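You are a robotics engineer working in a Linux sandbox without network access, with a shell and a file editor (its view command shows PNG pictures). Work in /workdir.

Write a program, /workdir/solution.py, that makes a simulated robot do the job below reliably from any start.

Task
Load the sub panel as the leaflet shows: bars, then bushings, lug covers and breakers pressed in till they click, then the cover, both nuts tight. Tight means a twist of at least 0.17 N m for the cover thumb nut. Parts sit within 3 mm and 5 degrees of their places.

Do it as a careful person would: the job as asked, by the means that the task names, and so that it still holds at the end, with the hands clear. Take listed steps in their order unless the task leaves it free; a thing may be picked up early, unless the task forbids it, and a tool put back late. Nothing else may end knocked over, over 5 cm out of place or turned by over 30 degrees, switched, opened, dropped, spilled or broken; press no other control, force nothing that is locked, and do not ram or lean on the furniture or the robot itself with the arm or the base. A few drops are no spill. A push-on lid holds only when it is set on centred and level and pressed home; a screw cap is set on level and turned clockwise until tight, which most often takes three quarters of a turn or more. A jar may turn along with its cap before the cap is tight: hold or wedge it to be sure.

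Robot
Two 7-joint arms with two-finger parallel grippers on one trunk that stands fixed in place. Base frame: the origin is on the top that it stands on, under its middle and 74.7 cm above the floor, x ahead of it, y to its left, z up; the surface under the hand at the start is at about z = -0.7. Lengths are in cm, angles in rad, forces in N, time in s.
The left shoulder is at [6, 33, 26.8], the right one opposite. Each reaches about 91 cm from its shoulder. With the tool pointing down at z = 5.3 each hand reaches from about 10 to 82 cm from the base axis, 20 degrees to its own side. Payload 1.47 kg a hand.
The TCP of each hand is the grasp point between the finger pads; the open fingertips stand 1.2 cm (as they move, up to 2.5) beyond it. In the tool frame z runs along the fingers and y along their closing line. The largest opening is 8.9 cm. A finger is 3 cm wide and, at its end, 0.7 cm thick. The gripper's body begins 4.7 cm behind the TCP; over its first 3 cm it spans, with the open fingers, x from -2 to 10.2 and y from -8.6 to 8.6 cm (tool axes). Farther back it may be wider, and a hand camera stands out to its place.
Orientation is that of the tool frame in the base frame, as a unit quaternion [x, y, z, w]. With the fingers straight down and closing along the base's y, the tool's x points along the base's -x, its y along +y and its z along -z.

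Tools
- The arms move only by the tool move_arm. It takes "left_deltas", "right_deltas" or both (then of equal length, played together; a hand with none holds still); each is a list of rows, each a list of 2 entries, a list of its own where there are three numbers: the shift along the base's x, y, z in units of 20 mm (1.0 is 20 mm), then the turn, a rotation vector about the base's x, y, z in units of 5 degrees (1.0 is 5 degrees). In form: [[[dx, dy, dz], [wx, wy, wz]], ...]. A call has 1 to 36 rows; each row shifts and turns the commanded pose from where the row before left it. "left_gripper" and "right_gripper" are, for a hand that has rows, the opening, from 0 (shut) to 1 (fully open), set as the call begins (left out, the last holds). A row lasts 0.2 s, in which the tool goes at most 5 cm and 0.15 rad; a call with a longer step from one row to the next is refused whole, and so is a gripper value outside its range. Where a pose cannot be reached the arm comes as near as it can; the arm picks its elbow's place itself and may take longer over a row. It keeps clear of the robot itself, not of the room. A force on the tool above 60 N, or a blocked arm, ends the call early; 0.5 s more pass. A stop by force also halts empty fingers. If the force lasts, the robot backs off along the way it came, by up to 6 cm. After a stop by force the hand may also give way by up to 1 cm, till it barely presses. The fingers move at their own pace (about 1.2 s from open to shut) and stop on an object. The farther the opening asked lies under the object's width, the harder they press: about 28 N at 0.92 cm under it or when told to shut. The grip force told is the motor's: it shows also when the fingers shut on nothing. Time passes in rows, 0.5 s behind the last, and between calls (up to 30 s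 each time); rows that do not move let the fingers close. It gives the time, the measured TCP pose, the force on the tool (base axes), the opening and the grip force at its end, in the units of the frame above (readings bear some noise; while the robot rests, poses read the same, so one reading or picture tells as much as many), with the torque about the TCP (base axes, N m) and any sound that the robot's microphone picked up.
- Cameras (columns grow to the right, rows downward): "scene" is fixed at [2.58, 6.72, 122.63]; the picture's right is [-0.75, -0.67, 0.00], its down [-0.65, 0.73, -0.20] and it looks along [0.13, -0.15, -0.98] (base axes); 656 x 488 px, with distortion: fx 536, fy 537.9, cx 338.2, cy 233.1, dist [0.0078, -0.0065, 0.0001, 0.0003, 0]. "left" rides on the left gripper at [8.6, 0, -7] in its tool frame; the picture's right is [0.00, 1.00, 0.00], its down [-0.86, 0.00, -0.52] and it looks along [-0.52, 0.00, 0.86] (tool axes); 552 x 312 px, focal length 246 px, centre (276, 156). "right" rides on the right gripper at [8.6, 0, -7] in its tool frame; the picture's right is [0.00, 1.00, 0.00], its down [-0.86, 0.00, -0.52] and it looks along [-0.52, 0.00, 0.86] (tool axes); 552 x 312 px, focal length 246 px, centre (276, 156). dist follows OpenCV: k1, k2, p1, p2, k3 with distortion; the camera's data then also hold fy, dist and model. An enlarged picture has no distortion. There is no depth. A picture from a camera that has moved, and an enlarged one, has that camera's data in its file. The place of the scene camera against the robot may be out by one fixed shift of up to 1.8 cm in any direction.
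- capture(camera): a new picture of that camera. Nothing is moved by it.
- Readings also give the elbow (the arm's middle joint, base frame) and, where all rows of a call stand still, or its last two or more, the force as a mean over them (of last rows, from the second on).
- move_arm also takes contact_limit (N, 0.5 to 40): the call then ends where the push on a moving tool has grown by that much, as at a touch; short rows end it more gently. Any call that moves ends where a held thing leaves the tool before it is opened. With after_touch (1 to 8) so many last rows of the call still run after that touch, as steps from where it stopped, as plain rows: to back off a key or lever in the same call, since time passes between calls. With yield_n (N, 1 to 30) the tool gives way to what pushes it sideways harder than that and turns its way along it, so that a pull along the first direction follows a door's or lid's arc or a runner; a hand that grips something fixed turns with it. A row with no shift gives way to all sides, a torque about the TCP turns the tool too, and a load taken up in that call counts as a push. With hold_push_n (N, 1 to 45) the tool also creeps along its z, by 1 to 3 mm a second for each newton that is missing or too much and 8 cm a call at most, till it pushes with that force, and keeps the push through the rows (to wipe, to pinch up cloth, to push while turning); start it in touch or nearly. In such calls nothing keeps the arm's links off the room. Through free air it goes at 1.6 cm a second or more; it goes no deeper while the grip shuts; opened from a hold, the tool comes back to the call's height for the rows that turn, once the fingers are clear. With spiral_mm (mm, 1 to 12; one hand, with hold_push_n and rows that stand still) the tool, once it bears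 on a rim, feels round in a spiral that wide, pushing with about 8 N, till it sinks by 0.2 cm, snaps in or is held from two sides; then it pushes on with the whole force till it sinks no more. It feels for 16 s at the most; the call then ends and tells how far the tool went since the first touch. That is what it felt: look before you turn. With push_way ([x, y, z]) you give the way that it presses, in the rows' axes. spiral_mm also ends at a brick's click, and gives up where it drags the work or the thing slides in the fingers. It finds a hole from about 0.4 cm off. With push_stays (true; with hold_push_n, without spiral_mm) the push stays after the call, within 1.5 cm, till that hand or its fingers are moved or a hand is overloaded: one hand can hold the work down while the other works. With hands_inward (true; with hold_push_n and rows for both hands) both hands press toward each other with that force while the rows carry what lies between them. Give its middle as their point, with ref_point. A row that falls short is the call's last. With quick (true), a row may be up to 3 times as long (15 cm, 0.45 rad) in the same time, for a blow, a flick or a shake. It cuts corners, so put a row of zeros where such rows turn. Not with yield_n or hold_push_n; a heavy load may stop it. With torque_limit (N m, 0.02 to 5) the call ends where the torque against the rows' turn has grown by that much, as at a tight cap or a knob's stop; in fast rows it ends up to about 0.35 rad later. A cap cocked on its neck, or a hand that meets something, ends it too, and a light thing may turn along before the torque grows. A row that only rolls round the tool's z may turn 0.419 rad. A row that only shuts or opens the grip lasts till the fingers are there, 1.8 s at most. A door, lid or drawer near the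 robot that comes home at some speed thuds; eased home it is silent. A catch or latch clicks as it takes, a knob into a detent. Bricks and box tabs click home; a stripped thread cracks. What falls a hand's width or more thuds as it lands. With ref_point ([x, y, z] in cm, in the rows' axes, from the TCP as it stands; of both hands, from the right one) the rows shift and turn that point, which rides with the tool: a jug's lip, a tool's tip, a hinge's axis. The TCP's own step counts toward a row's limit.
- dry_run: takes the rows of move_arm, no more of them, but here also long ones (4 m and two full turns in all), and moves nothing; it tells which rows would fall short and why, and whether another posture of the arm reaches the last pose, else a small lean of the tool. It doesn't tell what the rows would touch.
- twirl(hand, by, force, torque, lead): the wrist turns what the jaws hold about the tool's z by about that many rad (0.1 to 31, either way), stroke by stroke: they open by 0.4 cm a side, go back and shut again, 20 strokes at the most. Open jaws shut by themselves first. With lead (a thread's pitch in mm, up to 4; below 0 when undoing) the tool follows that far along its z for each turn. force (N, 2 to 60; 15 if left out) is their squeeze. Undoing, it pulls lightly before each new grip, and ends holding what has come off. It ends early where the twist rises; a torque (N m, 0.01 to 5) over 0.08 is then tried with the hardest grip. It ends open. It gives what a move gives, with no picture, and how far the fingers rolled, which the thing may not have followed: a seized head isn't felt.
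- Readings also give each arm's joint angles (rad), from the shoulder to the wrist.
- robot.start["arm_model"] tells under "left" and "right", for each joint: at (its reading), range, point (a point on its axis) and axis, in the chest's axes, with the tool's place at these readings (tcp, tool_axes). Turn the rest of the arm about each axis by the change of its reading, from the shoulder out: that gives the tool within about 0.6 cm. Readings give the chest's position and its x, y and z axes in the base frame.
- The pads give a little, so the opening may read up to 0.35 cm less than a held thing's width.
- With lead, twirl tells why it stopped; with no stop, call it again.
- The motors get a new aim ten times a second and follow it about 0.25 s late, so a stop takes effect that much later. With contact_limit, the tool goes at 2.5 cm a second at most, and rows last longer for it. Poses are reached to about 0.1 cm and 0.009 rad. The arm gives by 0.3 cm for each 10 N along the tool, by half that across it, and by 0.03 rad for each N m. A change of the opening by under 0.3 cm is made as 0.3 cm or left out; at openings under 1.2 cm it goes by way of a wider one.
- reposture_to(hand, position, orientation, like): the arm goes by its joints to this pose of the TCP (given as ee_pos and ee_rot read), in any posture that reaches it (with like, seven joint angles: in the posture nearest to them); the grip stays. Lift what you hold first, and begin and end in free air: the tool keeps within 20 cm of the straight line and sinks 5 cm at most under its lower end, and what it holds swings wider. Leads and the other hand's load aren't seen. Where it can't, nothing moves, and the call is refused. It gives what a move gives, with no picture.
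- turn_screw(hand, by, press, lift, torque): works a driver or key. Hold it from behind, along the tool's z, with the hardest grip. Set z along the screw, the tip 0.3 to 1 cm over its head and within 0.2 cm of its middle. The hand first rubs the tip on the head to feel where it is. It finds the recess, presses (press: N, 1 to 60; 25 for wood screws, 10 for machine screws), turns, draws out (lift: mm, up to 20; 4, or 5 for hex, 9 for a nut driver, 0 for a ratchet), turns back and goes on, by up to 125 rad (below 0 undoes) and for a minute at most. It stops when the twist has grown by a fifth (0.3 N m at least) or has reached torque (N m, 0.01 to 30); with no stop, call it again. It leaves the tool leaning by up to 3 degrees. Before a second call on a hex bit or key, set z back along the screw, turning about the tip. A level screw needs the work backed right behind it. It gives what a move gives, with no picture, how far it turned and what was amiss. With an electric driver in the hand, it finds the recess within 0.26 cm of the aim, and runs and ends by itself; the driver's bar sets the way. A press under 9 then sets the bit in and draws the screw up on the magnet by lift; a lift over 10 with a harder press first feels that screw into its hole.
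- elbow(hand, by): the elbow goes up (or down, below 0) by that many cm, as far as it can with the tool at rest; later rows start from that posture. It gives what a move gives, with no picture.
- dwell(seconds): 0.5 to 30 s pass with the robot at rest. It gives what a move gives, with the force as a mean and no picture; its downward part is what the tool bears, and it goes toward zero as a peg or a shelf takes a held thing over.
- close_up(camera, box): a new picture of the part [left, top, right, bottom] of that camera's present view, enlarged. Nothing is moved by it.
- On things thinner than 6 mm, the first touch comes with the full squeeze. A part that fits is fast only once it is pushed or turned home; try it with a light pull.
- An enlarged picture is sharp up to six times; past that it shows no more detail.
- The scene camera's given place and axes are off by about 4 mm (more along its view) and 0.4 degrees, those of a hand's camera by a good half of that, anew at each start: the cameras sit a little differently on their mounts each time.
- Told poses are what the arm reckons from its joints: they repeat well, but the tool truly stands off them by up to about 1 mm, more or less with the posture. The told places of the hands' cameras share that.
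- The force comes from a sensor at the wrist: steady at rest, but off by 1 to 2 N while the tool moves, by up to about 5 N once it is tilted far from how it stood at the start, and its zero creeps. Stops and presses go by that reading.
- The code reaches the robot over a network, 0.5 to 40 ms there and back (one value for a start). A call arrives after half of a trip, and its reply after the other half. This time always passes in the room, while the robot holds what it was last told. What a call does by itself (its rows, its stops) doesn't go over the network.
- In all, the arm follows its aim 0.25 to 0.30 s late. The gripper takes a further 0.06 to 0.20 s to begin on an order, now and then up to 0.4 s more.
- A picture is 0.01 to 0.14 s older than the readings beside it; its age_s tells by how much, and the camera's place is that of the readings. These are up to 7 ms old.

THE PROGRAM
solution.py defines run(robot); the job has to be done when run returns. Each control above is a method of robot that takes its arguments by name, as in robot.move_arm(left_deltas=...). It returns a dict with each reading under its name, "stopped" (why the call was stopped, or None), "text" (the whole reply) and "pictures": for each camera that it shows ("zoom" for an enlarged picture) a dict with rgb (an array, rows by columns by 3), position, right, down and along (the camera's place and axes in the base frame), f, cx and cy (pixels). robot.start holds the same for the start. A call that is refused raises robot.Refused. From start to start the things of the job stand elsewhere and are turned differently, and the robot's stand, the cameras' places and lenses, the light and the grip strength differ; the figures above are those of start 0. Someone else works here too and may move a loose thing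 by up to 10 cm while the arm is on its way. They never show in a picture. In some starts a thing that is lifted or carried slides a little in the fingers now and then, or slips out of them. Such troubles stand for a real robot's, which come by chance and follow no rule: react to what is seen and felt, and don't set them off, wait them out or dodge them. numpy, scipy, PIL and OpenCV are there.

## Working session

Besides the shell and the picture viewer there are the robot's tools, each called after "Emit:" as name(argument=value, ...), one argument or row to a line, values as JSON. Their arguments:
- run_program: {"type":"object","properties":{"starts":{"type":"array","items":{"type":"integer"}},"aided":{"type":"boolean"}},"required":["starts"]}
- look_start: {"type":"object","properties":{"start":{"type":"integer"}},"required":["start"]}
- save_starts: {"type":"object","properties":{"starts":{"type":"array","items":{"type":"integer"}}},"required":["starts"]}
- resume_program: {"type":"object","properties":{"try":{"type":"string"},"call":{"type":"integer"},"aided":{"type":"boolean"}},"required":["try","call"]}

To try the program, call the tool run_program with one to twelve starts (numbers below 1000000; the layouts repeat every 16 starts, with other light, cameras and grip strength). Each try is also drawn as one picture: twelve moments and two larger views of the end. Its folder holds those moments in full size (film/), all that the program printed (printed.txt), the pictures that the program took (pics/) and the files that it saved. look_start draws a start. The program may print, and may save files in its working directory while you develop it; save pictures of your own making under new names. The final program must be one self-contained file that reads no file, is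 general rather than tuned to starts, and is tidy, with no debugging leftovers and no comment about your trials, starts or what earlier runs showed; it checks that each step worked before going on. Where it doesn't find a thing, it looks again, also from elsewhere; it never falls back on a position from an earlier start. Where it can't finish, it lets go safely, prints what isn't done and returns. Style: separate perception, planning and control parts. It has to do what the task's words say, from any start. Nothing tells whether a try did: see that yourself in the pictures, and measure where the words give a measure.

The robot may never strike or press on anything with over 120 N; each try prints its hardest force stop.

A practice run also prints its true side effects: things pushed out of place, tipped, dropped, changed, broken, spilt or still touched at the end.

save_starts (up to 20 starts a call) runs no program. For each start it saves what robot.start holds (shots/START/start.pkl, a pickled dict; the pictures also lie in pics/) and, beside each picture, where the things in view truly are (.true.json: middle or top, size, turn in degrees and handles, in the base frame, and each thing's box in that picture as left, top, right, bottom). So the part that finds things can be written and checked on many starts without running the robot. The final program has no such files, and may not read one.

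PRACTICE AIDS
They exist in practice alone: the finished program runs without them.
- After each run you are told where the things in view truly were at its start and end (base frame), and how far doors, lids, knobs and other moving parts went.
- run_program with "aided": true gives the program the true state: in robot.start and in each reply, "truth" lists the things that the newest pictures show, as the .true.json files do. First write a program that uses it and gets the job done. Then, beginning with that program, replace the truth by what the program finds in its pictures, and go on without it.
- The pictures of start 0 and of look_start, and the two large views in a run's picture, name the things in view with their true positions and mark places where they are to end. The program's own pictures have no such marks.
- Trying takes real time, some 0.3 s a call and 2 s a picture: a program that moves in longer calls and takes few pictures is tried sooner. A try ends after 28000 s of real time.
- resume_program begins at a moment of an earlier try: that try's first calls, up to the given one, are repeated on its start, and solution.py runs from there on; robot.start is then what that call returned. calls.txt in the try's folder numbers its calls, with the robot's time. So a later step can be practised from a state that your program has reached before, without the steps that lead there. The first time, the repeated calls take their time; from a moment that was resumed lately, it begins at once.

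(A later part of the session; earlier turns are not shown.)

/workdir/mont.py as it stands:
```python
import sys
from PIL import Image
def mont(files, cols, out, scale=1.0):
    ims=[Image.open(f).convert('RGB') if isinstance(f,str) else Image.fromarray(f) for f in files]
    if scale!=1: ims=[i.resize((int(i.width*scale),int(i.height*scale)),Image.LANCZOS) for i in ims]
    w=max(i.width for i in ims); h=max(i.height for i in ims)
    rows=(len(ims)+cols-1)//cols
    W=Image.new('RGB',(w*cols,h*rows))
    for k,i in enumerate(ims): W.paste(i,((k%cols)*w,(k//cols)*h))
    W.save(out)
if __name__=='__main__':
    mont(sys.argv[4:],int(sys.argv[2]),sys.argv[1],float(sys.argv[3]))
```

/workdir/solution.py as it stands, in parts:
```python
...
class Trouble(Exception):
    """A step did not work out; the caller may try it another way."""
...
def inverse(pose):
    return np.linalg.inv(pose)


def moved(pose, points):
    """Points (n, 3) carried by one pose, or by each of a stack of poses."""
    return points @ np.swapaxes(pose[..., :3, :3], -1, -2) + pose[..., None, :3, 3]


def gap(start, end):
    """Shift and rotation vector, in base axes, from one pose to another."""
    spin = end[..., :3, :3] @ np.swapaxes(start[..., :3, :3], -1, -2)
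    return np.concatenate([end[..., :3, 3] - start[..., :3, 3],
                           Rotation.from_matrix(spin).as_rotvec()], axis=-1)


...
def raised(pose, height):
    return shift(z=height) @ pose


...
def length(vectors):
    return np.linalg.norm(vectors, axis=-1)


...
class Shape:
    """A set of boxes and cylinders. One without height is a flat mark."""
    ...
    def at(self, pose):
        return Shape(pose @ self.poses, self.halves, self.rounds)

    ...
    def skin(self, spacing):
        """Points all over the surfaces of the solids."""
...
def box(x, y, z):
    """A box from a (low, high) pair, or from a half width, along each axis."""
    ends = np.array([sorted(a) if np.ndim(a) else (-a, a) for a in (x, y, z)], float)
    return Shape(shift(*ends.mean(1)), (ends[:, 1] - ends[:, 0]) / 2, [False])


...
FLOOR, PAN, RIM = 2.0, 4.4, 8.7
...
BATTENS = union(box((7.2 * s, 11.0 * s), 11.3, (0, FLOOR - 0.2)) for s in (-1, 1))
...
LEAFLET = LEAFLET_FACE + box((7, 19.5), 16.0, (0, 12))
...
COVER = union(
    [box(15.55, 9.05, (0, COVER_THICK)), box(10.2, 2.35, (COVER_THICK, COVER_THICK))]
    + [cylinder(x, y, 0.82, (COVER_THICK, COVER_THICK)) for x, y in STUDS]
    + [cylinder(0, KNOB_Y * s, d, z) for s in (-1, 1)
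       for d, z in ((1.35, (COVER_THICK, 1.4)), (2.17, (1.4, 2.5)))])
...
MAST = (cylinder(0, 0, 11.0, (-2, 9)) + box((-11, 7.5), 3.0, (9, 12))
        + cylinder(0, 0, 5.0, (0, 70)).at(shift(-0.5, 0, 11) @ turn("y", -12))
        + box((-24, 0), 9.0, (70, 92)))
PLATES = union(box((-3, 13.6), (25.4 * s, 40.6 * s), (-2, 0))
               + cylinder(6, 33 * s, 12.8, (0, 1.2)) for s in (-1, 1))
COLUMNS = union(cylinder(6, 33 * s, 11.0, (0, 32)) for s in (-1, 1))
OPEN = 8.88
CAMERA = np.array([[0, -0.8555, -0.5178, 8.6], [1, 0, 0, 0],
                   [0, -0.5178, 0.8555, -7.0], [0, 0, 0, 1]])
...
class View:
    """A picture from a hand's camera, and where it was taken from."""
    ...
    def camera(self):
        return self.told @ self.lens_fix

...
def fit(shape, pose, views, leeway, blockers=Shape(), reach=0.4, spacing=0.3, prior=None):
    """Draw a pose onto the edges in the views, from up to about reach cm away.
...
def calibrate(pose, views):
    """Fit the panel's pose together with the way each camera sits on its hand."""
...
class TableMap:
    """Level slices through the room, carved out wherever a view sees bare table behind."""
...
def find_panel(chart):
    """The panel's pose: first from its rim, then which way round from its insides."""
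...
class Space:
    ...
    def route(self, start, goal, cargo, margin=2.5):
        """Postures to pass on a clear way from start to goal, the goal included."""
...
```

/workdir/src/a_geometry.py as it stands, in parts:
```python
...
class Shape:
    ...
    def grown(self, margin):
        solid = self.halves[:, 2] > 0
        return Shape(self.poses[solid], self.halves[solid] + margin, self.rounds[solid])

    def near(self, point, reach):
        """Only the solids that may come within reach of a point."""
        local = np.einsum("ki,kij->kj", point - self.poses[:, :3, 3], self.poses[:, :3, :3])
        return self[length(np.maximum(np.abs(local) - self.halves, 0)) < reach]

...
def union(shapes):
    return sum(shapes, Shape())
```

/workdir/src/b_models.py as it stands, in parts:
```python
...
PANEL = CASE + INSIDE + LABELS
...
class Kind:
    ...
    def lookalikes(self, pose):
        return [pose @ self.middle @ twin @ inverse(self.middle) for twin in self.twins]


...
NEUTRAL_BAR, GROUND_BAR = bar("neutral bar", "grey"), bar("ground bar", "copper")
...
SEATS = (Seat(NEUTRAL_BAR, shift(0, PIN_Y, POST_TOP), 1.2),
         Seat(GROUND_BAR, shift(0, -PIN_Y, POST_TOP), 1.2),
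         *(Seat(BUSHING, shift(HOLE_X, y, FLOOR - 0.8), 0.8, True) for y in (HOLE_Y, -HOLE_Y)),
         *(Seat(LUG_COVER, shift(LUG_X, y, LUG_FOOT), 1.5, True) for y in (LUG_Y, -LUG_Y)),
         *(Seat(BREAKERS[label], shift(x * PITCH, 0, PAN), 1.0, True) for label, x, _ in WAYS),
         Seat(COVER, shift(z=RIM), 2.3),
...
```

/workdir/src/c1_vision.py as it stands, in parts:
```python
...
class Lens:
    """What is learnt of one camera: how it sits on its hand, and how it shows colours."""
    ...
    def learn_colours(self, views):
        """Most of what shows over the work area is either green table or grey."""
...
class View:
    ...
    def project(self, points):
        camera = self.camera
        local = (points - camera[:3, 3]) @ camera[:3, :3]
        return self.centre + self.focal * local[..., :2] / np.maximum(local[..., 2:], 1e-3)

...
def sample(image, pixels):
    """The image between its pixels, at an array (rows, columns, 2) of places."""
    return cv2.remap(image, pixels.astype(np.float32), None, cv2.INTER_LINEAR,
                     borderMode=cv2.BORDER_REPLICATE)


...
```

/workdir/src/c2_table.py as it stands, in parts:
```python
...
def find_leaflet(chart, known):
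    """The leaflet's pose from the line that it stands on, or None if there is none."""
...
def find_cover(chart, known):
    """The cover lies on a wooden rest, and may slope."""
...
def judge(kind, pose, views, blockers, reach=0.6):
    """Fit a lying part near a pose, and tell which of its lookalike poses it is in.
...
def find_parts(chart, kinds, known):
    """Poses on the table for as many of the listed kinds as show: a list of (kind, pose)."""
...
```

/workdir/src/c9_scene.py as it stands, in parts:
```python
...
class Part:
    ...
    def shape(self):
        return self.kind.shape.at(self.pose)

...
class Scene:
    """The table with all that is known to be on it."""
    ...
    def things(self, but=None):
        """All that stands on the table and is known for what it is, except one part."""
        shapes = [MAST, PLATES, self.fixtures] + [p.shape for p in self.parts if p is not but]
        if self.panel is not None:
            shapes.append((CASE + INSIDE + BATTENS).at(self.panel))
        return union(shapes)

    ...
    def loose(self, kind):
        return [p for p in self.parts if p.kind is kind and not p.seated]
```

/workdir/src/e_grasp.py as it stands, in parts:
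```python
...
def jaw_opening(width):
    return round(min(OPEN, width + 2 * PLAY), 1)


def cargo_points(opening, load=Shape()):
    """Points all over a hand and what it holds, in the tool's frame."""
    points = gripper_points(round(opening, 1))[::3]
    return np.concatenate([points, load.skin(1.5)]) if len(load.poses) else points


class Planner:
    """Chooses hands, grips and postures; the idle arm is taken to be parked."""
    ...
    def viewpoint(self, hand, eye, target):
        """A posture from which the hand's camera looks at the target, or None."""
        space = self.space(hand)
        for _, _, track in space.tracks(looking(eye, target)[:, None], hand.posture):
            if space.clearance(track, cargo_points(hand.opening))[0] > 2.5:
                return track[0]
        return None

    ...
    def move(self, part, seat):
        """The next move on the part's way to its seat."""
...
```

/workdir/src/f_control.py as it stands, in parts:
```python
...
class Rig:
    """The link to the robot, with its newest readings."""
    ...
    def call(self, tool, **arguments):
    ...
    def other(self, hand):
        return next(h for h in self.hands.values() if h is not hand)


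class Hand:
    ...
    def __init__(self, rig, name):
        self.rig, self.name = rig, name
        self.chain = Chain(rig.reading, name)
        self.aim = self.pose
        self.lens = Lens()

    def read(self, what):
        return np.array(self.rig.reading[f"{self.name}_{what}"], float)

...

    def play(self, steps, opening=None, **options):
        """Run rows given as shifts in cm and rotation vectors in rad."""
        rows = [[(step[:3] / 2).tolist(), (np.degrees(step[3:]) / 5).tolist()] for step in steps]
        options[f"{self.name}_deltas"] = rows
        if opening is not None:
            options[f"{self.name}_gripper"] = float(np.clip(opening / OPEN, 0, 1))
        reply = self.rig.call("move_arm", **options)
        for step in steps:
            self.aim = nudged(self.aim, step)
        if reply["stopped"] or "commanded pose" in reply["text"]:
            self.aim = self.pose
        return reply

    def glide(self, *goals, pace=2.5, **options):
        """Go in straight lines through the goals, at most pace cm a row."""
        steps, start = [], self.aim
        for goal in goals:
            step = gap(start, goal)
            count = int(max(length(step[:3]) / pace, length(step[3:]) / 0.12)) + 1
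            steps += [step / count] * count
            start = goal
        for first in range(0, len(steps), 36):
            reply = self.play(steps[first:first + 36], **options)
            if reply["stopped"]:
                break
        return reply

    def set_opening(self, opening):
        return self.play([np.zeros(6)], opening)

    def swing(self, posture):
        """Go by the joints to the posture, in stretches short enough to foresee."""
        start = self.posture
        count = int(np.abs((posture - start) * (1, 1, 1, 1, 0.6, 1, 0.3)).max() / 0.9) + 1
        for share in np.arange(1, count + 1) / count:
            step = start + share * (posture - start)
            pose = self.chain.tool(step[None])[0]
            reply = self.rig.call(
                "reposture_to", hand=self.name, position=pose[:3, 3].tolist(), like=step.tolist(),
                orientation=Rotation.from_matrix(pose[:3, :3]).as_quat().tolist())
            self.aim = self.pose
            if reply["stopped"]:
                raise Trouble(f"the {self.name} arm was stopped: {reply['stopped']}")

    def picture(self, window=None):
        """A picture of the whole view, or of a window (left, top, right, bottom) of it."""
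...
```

```bash
cd /workdir; pkill -f t_plan.py; python3 - <<'E'
p='src/f_control.py'; s=open(p).read()
a=s.index('    def play(self'); b=s.index('    def swing(self')
s=s[:a]+'''    def play(self, steps, opening=None, **options):
        """Run rows given as shifts in cm and rotation vectors in rad."""
        rows = [[(step[:3] / 2).tolist(), (np.degrees(step[3:]) / 5).tolist()] for step in steps]
        options[f"{self.name}_deltas"] = rows
        if opening is not None:
            options[f"{self.name}_gripper"] = float(np.clip(opening / OPEN, 0, 1))
        return self.rig.call("move_arm", **options)

    def advance(self, goal, pace, **options):
        """Go straight to a pose, at most pace cm a row; tell why it stopped short, if it did."""
        step = gap(self.pose, goal)
        count = int(max(length(step[:3]) / pace, length(step[3:]) / 0.1)) + 1
        for first in range(0, count, 36):
            stopped = self.play([step / count] * min(36, count - first), **options)["stopped"]
            if stopped:
                return stopped
        return None

    def glide(self, goal, pace=2.0):
        """Go straight to a pose through free air."""
        stopped = self.advance(goal, pace)
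        if stopped:
            raise Trouble(f"the {self.name} arm was stopped: {stopped}")

    def feel(self, goal, limit=6.0, pace=0.15):
        """Go slowly toward a pose till something is in the way; tell how far short it ended."""
        self.advance(goal, pace, contact_limit=limit)
        return self.pose[2, 3] - goal[2, 3]

    def push(self, force, way=(0, 0, -1), rows=6, **options):
        return self.play([np.zeros(6)] * rows, hold_push_n=force, push_way=list(way), **options)

    def set_opening(self, opening):
        return self.play([np.zeros(6)], opening)

'''+s[b:]
s=s.replace("        self.aim = self.pose\n        self.lens","        self.lens").replace("            self.aim = self.pose\n","")
s=s.rstrip('\n')+'''

    def tiles(self):
        """Four enlarged pictures that make up the whole view."""
        return [self.picture((x, y, x + 276, y + 156)) for y in (0, 156) for x in (0, 276)]

    def focus(self, points, margin=1.5):
        """An enlarged picture of the points, with a margin in cm round them."""
        local = moved(inverse(self.pose @ CAMERA), points)
        pixels = (276, 156) + 246 * local[:, :2] / np.maximum(local[:, 2:], 2)
        border = 246 * margin / max(2, local[:, 2].mean())
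        low, high = (np.clip(p, 0, (552, 312)) for p in (pixels.min(0) - border, pixels.max(0) + border))
        size = np.array([552, 312]) * max(1 / 6, *((high - low) / (552, 312)))
        corner = np.clip((low + high - size) / 2, 0, (552, 312) - size)
        return self.picture((*corner, *(corner + size)))


'''
open(p,'w').write(s)
E
cat > src/g_skills.py <<'E'
# =============================================================================
# Control: skills
# =============================================================================

class Skills:
    """Carries out what the planner chose, and checks it by sight and touch."""

    def __init__(self, rig, planner, scene):
        self.rig, self.planner, self.scene = rig, planner, scene

    def travel(self, hand, posture, part=None, held=None):
        """Bring an arm to a posture by a clear way; held is the part's pose in the tool frame."""
        load = Shape() if held is None else part.kind.shape.at(held)
        space = self.planner.space(hand, part, as_it_stands=True)
        for stop in space.route(hand.posture, posture, cargo_points(hand.opening, load)):
            hand.swing(stop)

    def park(self, hand):
        if np.abs(hand.posture - self.planner.parked[hand]).max() > 0.1:
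            self.travel(hand, self.planner.parked[hand])

    def go(self, hand, posture):
        """Bring an empty hand to a posture, with the other arm out of its way."""
        self.park(self.rig.other(hand))
        self.travel(hand, posture)

    def aim_camera(self, hand, eye, target):
        """Point the hand's camera at a target; tell whether that could be done."""
        posture = self.planner.viewpoint(hand, eye, target)
        if posture is not None:
            self.go(hand, posture)
        return posture is not None

    def sight(self, hand, part, pose):
        """The pose of a part that should lie close to a pose under the hand's camera."""
        view = hand.focus(part.kind.shape.at(pose).skin(1.0), 2.0)
        blockers = self.scene.things(part).near(pose[:3, 3], 20)
        pose, edges, colours = judge(part.kind, pose, [view], blockers)
        if edges < 0.4 or colours < 0.2:
            raise Trouble(f"the {part.kind.name} is not where it was")
        return pose

    def pick(self, part, move):
        """Grip and lift the part; give its pose in the tool frame."""
        hand, grip, pose = move.hand, move.grip, move.take.pose
        hand.set_opening(jaw_opening(grip.width))
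        self.go(hand, move.take.posture)
        for height in (5.0, 2.5):
            pose = part.pose = self.sight(hand, part, pose)
            hand.glide(raised(pose @ grip.tool, height))
        if hand.feel(pose @ grip.tool, pace=0.3) > 0.3:
            hand.glide(raised(hand.pose, RISE))
            raise Trouble(f"the fingers met something on their way to the {part.kind.name}")
        hand.set_opening(max(0, grip.width - 1.2))
        held = inverse(hand.pose) @ pose
        held[1, 3] = inverse(grip.tool)[1, 3]
        hand.glide(raised(hand.pose, RISE))
        if abs(hand.opening - grip.width + 0.1) > 0.35:
            raise Trouble(f"the grip on the {part.kind.name} failed")
        return held

    def set_down(self, part, move, held):
        hand, goal = move.hand, move.leave.pose
        hand.glide(raised(goal, 1.5) @ inverse(held))
        hand.feel(raised(goal, -0.3) @ inverse(held), 4.0)
        part.pose = goal
        hand.set_opening(jaw_opening(move.grip.width))
        hand.glide(raised(hand.pose, RISE))


E
cat > src/h_job.py <<'E'
# =============================================================================
# The job
# =============================================================================

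# Places over its own half of the table from which each hand takes the first pictures.
LOOKOUTS = ((16, 62), (48, 60), (52, 30), (20, 16))


class Job:
    def __init__(self, robot):
        self.rig = Rig(robot)
        self.hands = list(self.rig.hands.values())
        self.scene = Scene()
        self.planner = Planner(self.hands, self.scene)
        self.skills = Skills(self.rig, self.planner, self.scene)

    def look_around(self, hand, stations):
        views = []
        for eye, target in stations:
            if self.skills.aim_camera(hand, eye, target):
                views += hand.tiles()
        return views

    def survey(self):
        """Find the panel, true the cameras on it, then find all else on the table."""
        scene, views = self.scene, []
        scene.strays = box((-10, 90), 120, (-5, 11)) + box((49, 90), 120, (0, 28))
        for hand in self.hands[::-1]:
            side = hand.chain.side
            views += self.look_around(hand, [((x, y * side, 47), (0.7 * x + 9.6, 0.9 * y * side, 0))
                                             for x, y in (*LOOKOUTS, (34 - 14 * side, 0))])
            hand.lens.learn_colours(views)
        panel, support = find_panel(TableMap(views, scene.table, (-8, -60), (60, 60), 0.5))
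        if support < 0.25:
            raise Trouble("the panel was not found")
        for hand in self.hands:
            views += self.look_around(hand, [moved(panel, np.array([(x, y, 38), (0, 0, 4)]))
                                             for x, y in ((-18, 0), (0, 10), (18, 0), (0, -10))])
        scene.panel = calibrate(panel, views)
        scene.table = scene.panel[2, 3]
        scene.edges = ((-8, scene.panel[1, 3] - 75), (76, scene.panel[1, 3] + 75))
        known = MAST + PLATES + COLUMNS + (box(15.25, 8.75, (0, RIM)) + BATTENS).at(scene.panel)
        chart = TableMap(views, scene.table, (-10, -95), (82, 100), 0.5)
        leaflet = find_leaflet(chart, known)
        scene.fixtures = LEAFLET.at(leaflet)
        known = known + box((0, 19.5), 21, (0, 3)).at(leaflet)
        cover = find_cover(chart, known)
        scene.fixtures += box(14, 7, (-3, -0.1)).at(cover)
        known = known + box(15.55, 9.05, (-2, 0.5)).at(cover)
        chart = TableMap(views, scene.table, (-6, -85), (72, 80), 0.25)
        found = find_parts(chart, [seat.kind for seat in SEATS if seat.kind is not COVER], known)
        scene.parts = [Part(kind, pose) for kind, pose in found + [(COVER, cover)]]
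        scene.strays = Shape()


E
cat > dev/harness.py <<'E'
# ---- dev harness
import pickle, time, os, re
np.set_printoptions(precision=2,suppress=True,linewidth=170)
K={s.kind.name:s.kind for s in SEATS}
SHOTS=[]; CALLS=[0]; VERBOSE=[False]; LOGF=[]
_vinit=View.__init__
def _rec(self,shot,lens,tool,opening):
    _vinit(self,shot,lens,tool,opening); self.number=len(SHOTS)
    SHOTS.append(dict(shot=dict(shot),fix=lens.fix,table=lens.table,grey=lens.grey,tool=tool,opening=opening,call=CALLS[0]))
View.__init__=_rec
_call=Rig.call
def _logged(self,tool,**a):
    r=_call(self,tool,**a); CALLS[0]+=1
    LOGF.append('%d %s %s\n   %s'%(CALLS[0],tool,{k:v for k,v in a.items() if 'deltas' not in k},r['text']))
    return r
Rig.call=_logged
def p6(T): return np.r_[T[:3,3],np.degrees(Rotation.from_matrix(T[:3,:3]).as_rotvec())]
def state(job):
    S=job.scene
    return dict(start={k:v for k,v in START[0].items() if k!='pictures'},lens={h.name:vars(h.lens) for h in job.hands},table=S.table,edges=S.edges,panel=S.panel,
      fixtures=vars(S.fixtures),strays=vars(S.strays),parts=[(p.kind.name,p.pose,p.seated) for p in S.parts],call=CALLS[0])
def checkpoint(job,name):
    pickle.dump(state(job),open('ck_%s.pkl'%name,'wb')); print('checkpoint',name,'call',CALLS[0],'t %.0f'%job.rig.reading['time'])
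START=[None]
def begin(robot,ck=None):
    if ck is None:
        START[0]=robot.start; return Job(robot)
    d=pickle.load(open(ck,'rb')); now=robot.start; START[0]=d['start']
    class Proxy:
        start=d['start']
        def __getattr__(s,n): return getattr(robot,n)
    job=Job(Proxy()); CALLS[0]=d['call']
    job.rig.reading=now if 'left_ee_pos' in now else robot.dwell(seconds=0.5)
    for h in job.hands: vars(h.lens).update(d['lens'][h.name])
    S=job.scene; S.table,S.edges,S.panel=d['table'],d['edges'],d['panel']
    S.fixtures=Shape(**d['fixtures']); S.strays=Shape(**d['strays']); S.parts[:]=[Part(K[n],T,s) for n,T,s in d['parts']]
    return job
def finish(first=0):
    pickle.dump(SHOTS[first:],open('shots.pkl','wb')); open('log.txt','w').write('\n'.join(LOGF))
def brief(job,hand,tag=''):
    r=job.rig.reading; t=r['text']
    print(tag,'F',np.array(r[hand.name+'_wrist_force']),'open',r[hand.name+'_opening'],'stop:',r['stopped'],'| sound:',r.get('sound'))
E
cat > dev/y1.py <<'E'
def run(robot):
    job=begin(robot); job.survey(); checkpoint(job,'survey'); print([p.kind.name for p in job.scene.parts],job.rig.reading.keys()); finish()
E
cat > dev/mk.sh <<'E'
#!/bin/bash
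cd /workdir
if [ -n "$1" ]; then cat src/[a-z]*.py dev/harness.py "$@" > solution.py; else cat src/[a-z]*.py > solution.py; fi
python3 -m pyflakes solution.py 2>/dev/null || python3 -m py_compile solution.py
E
dev/mk.sh dev/y1.py
```

```text
(no output)
```

Emit:
run_program(
  starts=[16],
  aided=true,
)

```text
start 16: the program ran to its end; ended at 70 s after 101 calls; force stops 0; side effects: none; picture: runs/012_start16/film.png
truly, at the start (base frame, cm): silver neutral bar middle [40.3, -51.8, 0.1], turned -90.0 degrees; copper ground bar middle [44.2, -18.8, 0.1], turned -120.0 degrees; gray panel cover middle [46.5, 40.3, 2.0], turned 97.0 degrees; black double breaker middle [17.4, -26.0, 1.8], turned -105.0 degrees; black single breaker middle [34.5, -36.9, 0.6], turned 126.0 degrees; gray double breaker middle [43.7, 1.6, 1.8], turned -25.0 degrees; white single breaker middle [32.6, -49.4, 0.6], turned 158.0 degrees; black single breaker middle [56.9, -32.6, 0.6], turned -87.0 degrees; black cable bushing middle [15.5, 16.5, 0.5], turned -164.0 degrees; yellow lug cover middle [26.6, 14.6, 0.4], turned -109.0 degrees; cover thumb nut middle [34.6, 14.2, 0.1], turned -70.0 degrees; black cable bushing middle [15.1, -5.7, 0.5], turned -180.0 degrees; yellow lug cover middle [39.8, 16.9, 0.4], turned 157.0 degrees; cover thumb nut middle [25.5, 20.1, 0.1], turned -80.0 degrees; leaflet middle [63.5, -1.4, 12.6], turned -90.0 degrees
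truly, at the end (base frame, cm): silver neutral bar middle [40.3, -51.8, 0.1], turned -90.0 degrees; copper ground bar middle [44.2, -18.8, 0.1], turned -120.0 degrees; gray panel cover middle [46.5, 40.3, 2.0], turned 97.0 degrees; black double breaker middle [17.4, -26.0, 1.8], turned -105.0 degrees; black single breaker middle [34.5, -36.9, 0.6], turned 126.0 degrees; gray double breaker middle [43.7, 1.6, 1.8], turned -25.0 degrees; white single breaker middle [32.6, -49.4, 0.6], turned 158.0 degrees; black single breaker middle [56.9, -32.6, 0.6], turned -87.0 degrees; black cable bushing middle [15.5, 16.5, 0.5], turned -164.0 degrees; yellow lug cover middle [26.6, 14.6, 0.4], turned -109.0 degrees; cover thumb nut middle [34.6, 14.2, 0.1], turned -70.0 degrees; black cable bushing middle [15.1, -5.7, 0.5], turned -180.0 degrees; yellow lug cover middle [39.8, 16.9, 0.4], turned 157.0 degrees; cover thumb nut middle [25.5, 20.1, 0.1], turned -80.0 degrees; leaflet middle [63.5, -1.4, 12.6], turned -90.0 degrees
checkpoint survey call 101 t 70
['30 A breaker', '60 A breaker', '15 A breaker', '20 A breaker', '15 A breaker', 'GFI breaker', 'bushing', 'bushing', 'neutral bar', 'ground bar', 'thumb nut', 'thumb nut', 'lug cover', 'lug cover', 'cover'] dict_keys(['stopped', 'text', 'time', 'left_ee_pos', 'left_ee_rot', 'left_wrist_force', 'left_wrist_torque', 'left_opening', 'left_grip_force', 'left_joint angles', 'left_elbow', 'right_ee_pos', 'right_ee_rot', 'right_wrist_force', 'right_wrist_torque', 'right_opening', 'right_grip_force', 'right_joint angles', 'right_elbow', 'chest position', 'chest axes', 'truth', 'pictures'])
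```

```bash
cd /workdir; tail -3 runs/012_start16/calls.txt | cut -c1-200; cp runs/012_start16/ck_survey.pkl data/ck16_survey.pkl; cat > dev/y2.py <<'E'
def tru(job,name,near):
    job.rig.call('capture',camera='scene')
    c=[t for t in job.rig.reading.get('truth',[]) if name in t['name']]
    return [(t['centre'],t['yaw'],t.get('tilt')) for t in c if length(np.array(t['centre'])-near)<6]
def measure(job,hand,part,seat,held,goal):
    S=job.scene; pose=hand.pose@held
    view=hand.focus(np.concatenate([part.kind.shape.at(T).skin(1.0) for T in (pose,goal)]),2.0)
    f,sup=fit(part.kind.shape,pose,[view],(0.5,0.02,0.5,0.005,0.1,0.005),S.things(part).near(pose[:3,3],20),0.4,0.2,hand.pose)
    done=union(p.shape for p in S.parts if p.seated).at(inverse(S.panel))
    P,sp=fit(PANEL+done,S.panel,[view],(0.2,0.2,0.01,0,0,0.002),part.kind.shape.at(f).grown(0.15),0.25,0.25)
    h2=inverse(hand.pose)@f
    print('  inhand',p6(h2@inverse(held)) ,round(sup,2),'panel',gap(S.panel,P)[:3],round(sp,2),'shot',view.number)
    return h2,P
def run(robot):
    job=begin(robot,'/workdir/data/ck16_survey.pkl'); S=job.scene; sk=job.skills
    try:
      for seat in SEATS[:2]+SEATS[4:6]:
        part=S.loose(seat.kind)[0]
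        while True:
            m=job.planner.move(part,seat); hand=m.hand
            held=sk.pick(part,m); brief(job,hand,part.kind.name+' picked')
            sk.travel(hand,m.leave.posture,part,held)
            if m.seats: break
            sk.set_down(part,m,held)
        goal=m.leave.pose
        hand.glide(raised(goal,seat.lead+0.5)@inverse(held))
        h2,P=measure(job,hand,part,seat,held,goal)
        goal=P@inverse(S.panel)@goal
        hand.glide(raised(goal,seat.lead+0.3)@inverse(held))
        print('  err',gap(hand.pose@held,goal))
        short=hand.feel(raised(goal,-0.2)@inverse(held),5.0,0.1); brief(job,hand,'  feel %.2f'%(short-0.2)); print(job.rig.reading['text'][:300])
        for F in (5,10,20):
            hand.push(F); brief(job,hand,'  push %d z %.2f'%(F,(hand.pose@held)[2,3]-goal[2,3]))
        print(job.rig.reading['text'][:400])
        measure(job,hand,part,seat,held,goal)
        hand.set_opening(m.grip.width+0.4); hand.glide(raised(hand.pose,RISE))
        part.pose=goal; part.seated=True
        view=hand.focus(part.shape.skin(1.0),2.0)
        f,sup=fit(part.kind.shape,goal,[view],(0.03,0.03,0.5,0.05,0.05,0.05),S.things(part))
        print('  after',gap(goal,f),sup,'goal',part.middle,[ (t['centre'],t['yaw'],t.get('tilt')) for t in job.rig.reading.get('truth',[]) if length(np.array(t['centre'])-part.middle)<2])
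      checkpoint(job,'lugs')
    finally: finish()
E
dev/mk.sh dev/y2.py
```

```text
99 69.5 s close_up
100 69.5 s close_up
101 69.5 s close_up
```

Emit:
resume_program(
  try="012_start16",
  call=101,
  aided=true,
)

```text
start 16: the program crashed; ended at 87 s after 11 calls; force stops 0; side effects: none; picture: runs/013_start16/film.png
truly, at the start (base frame, cm): silver neutral bar middle [40.3, -51.8, 0.1], turned -90.0 degrees; copper ground bar middle [44.2, -18.8, 0.1], turned -120.0 degrees; gray panel cover middle [46.5, 40.3, 2.0], turned 97.0 degrees; black double breaker middle [17.4, -26.0, 1.8], turned -105.0 degrees; black single breaker middle [34.5, -36.9, 0.6], turned 126.0 degrees; gray double breaker middle [43.7, 1.6, 1.8], turned -25.0 degrees; white single breaker middle [32.6, -49.4, 0.6], turned 158.0 degrees; black single breaker middle [56.9, -32.6, 0.6], turned -87.0 degrees; black cable bushing middle [15.5, 16.5, 0.5], turned -164.0 degrees; yellow lug cover middle [26.6, 14.6, 0.4], turned -109.0 degrees; cover thumb nut middle [34.6, 14.2, 0.1], turned -70.0 degrees; black cable bushing middle [15.1, -5.7, 0.5], turned -180.0 degrees; yellow lug cover middle [39.8, 16.9, 0.4], turned 157.0 degrees; cover thumb nut middle [25.5, 20.1, 0.1], turned -80.0 degrees; leaflet middle [63.5, -1.4, 12.6], turned -90.0 degrees
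truly, at the end (base frame, cm): silver neutral bar middle [52.0, -49.9, 0.1], turned 151.0 degrees; copper ground bar middle [44.2, -18.8, 0.1], turned -120.0 degrees; gray panel cover middle [46.5, 40.3, 2.0], turned 97.0 degrees; black double breaker middle [17.4, -26.0, 1.8], turned -105.0 degrees; black single breaker middle [34.5, -36.9, 0.6], turned 126.0 degrees; gray double breaker middle [43.7, 1.6, 1.8], turned -25.0 degrees; white single breaker middle [32.6, -49.4, 0.6], turned 158.0 degrees; black single breaker middle [56.9, -32.6, 0.6], turned -87.0 degrees; black cable bushing middle [15.5, 16.5, 0.5], turned -164.0 degrees; yellow lug cover middle [26.6, 14.6, 0.4], turned -109.0 degrees; cover thumb nut middle [34.6, 14.2, 0.1], turned -70.0 degrees; black cable bushing middle [15.1, -5.7, 0.5], turned -180.0 degrees; yellow lug cover middle [39.8, 16.9, 0.4], turned 157.0 degrees; cover thumb nut middle [25.5, 20.1, 0.1], turned -80.0 degrees
neutral bar picked F [ 0.2  0.  -0.3] open 1.07 stop: None | sound: None
Traceback (most recent call last):
  File "solution.py", line 1712, in run
    sk.travel(hand,m.leave.posture,part,held)
    ~~~~~~~~~^^^^^^^^^^^^^^^^^^^^^^^^^^^^^^^^
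  File "solution.py", line 1539, in travel
    hand.swing(stop)
    ~~~~~~~~~~^^^^^^
  File "solution.py", line 1498, in swing
    raise Trouble(f"the {self.name} arm was stopped: {reply['stopped']}")
<run_path>.Trouble: the right arm was stopped: stopped (right hand): the held thing left the tool; the commanded pose is now the measured one
```

```bash
cd /workdir/runs/013_start16; cat calls.txt | tail -12 | cut -c1-150; tail -32 log.txt | cut -c1-420 | grep -v '^left\|^chest' | tail -24; ls film
```

```text
101 69.5 s close_up
102 72.8 s move_arm
103 74.5 s reposture_to
104 76.2 s reposture_to
105 76.2 s close_up
106 77.2 s move_arm
107 77.2 s close_up
108 78.2 s move_arm
109 80.6 s move_arm
110 82.0 s move_arm
111 83.5 s move_arm
112 87.1 s reposture_to
right_ee_pos: [40.19, -51.84, 11.29]
right_ee_rot: [0.71, 0.705, 0.002, 0.003]
right_wrist_force: [0.2, 0.0, -0.3]
right_wrist_torque: [0.0, 0.02, 0.01]
right_opening: 1.07
right_grip_force: 28.2
right_joint angles: [-0.471, -0.084, -0.033, 2.501, -0.002, 0.717, -2.068]
right_elbow: [8.41, -34.39, 56.39]
right joints allow a turn about the tool's z of: [5.061, -0.873]
112 reposture_to {'hand': 'right', 'position': [51.999999999999986, -49.95634270185346, 11.31754080117824], 'like': [-0.3526390209963374, 0.21781413566552288, 5.040792289322249e-06, 2.1230464694458084, -8.689178548079517e-05, 0.8008654777883897, 0.17080805589247916], 'orientation': [0.9659258262890682, -0.2588190451025207, 7.128846482300553e-16, 1.3703839592768654e-16]}
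   time: 87.1
right_ee_pos: [52.05, -49.96, 11.37]
right_ee_rot: [0.966, -0.259, -0.001, 0.0]
right_wrist_force: [-0.1, 0.0, -0.1]
right_wrist_torque: [0.0, -0.02, 0.0]
right_opening: 0.0
right_grip_force: 21.7
right_joint angles: [-0.311, 0.22, -0.044, 2.119, 0.01, 0.805, 0.162]
right_elbow: [16.9, -36.72, 54.29]
stopped (right hand): the held thing left the tool; the commanded pose is now the measured one
00_0s.png
01_7s.png
02_19s.png
03_25s.png
04_31s.png
05_38s.png
06_51s.png
07_58s.png
08_66s.png
09_73s.png
10_84s.png
11_87s.png
```

View /workdir/runs/013_start16/film.png

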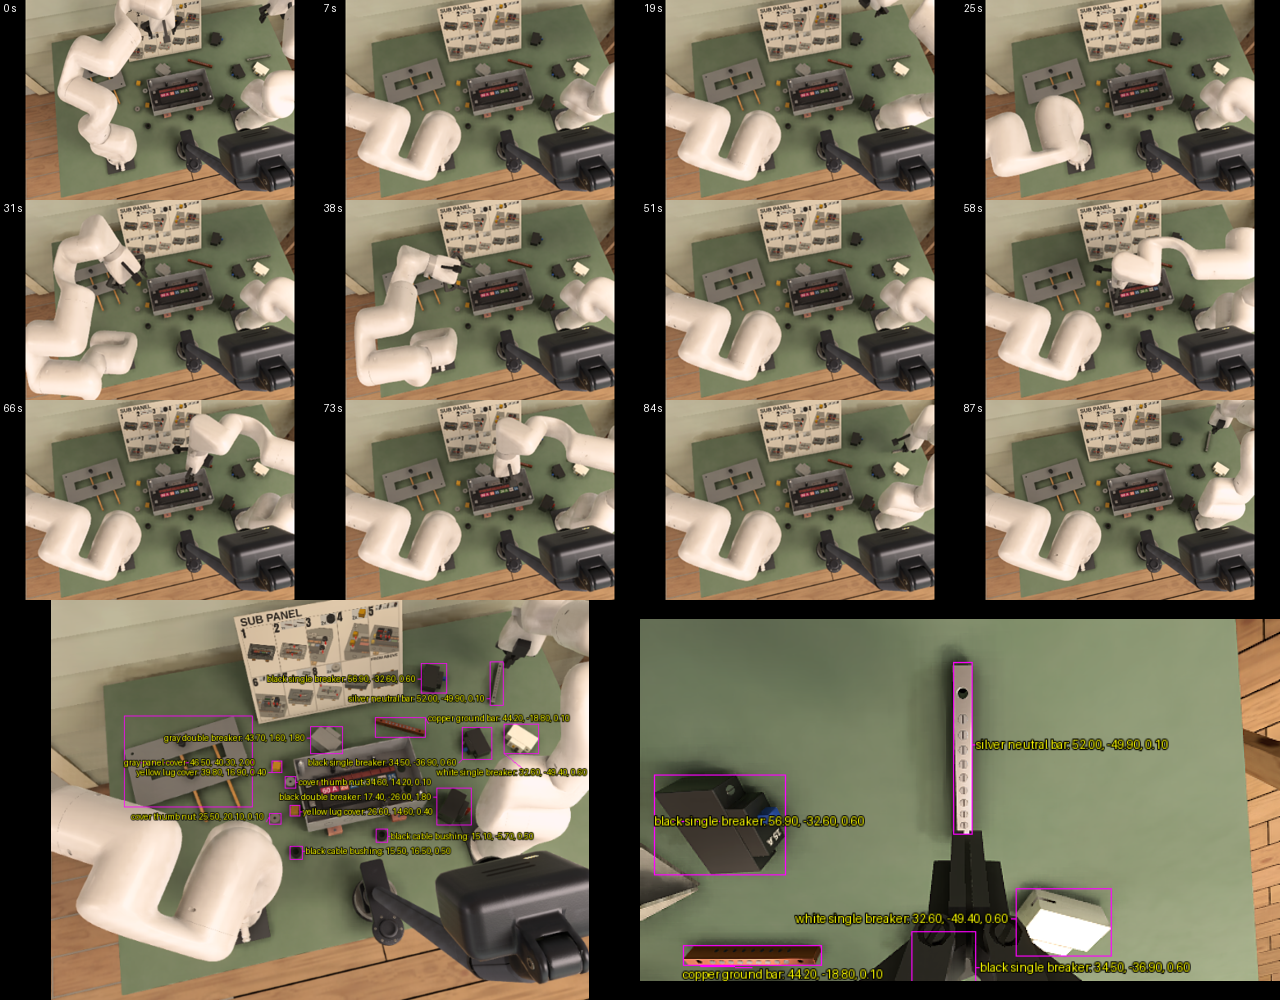

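```bash
cd /workdir/dev; cat >> lib.py <<'E'
def shots(run):
    out=[]
    for d in load(glob.glob(f'/workdir/runs/{run}*/shots.pkl')[0]):
        l=Lens(); l.fix,l.table,l.grey=d['fix'],d['table'],d['grey']; v=View(d['shot'],l,d['tool'],d['opening']); v.call=d['call']; v.opening=d['opening']; out.append(v)
    return out
K={s.kind.name:s.kind for s in SEATS}
def scene_ck(f):
    d=load(f); S=Scene(d['table'],d['edges'],d['panel'],Shape(**d['fixtures']),Shape(**d['strays']),[Part(K[n],T,s) for n,T,s in d['parts']]); return S
def rect(v,pose,z,xr,yr,ppc=60):
    x,y=np.meshgrid(np.arange(*xr,1/ppc),np.arange(yr[1],yr[0],-1/ppc))
    return sample(v.rgb,v.project(moved(pose,np.stack([x,y,0*x+z],-1).reshape(-1,3))).reshape(*x.shape,2))
E
cat > q.py <<'E'
from lib import *
V=shots('013'); S=scene_ck('/workdir/data/ck16_survey.pkl'); p=S.loose(NEUTRAL_BAR)[0]; print(p6(p.pose))
T=p.pose if p.pose[2,2]>0 else NEUTRAL_BAR.lookalikes(p.pose)[1]
T,s=fit(NEUTRAL_BAR.shape[0],T,V,(1,1,.01,0,0,.1)); print(p6(T),s)
ims=[rect(v,T,1.6,(-7.5,7.5),(-1,1),75) for v in V]
ims+=[np.hstack([V[0].rgb,V[1].rgb,np.zeros((312,21,3),np.uint8)])]
for im in ims[:2]:
    for k in range(-7,8): im[:8,int((k+7.5)*75)]=(255,0,0)
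cv2.imwrite('/workdir/pics/a.png',np.vstack(ims)[...,::-1])
E
python3 q.py
```

```text
[  40.246  -51.869    1.042 -127.6   -126.957   -0.   ]
[ 40.186 -51.813  -0.558   0.     -0.     89.779] 0.9270675778388977
```

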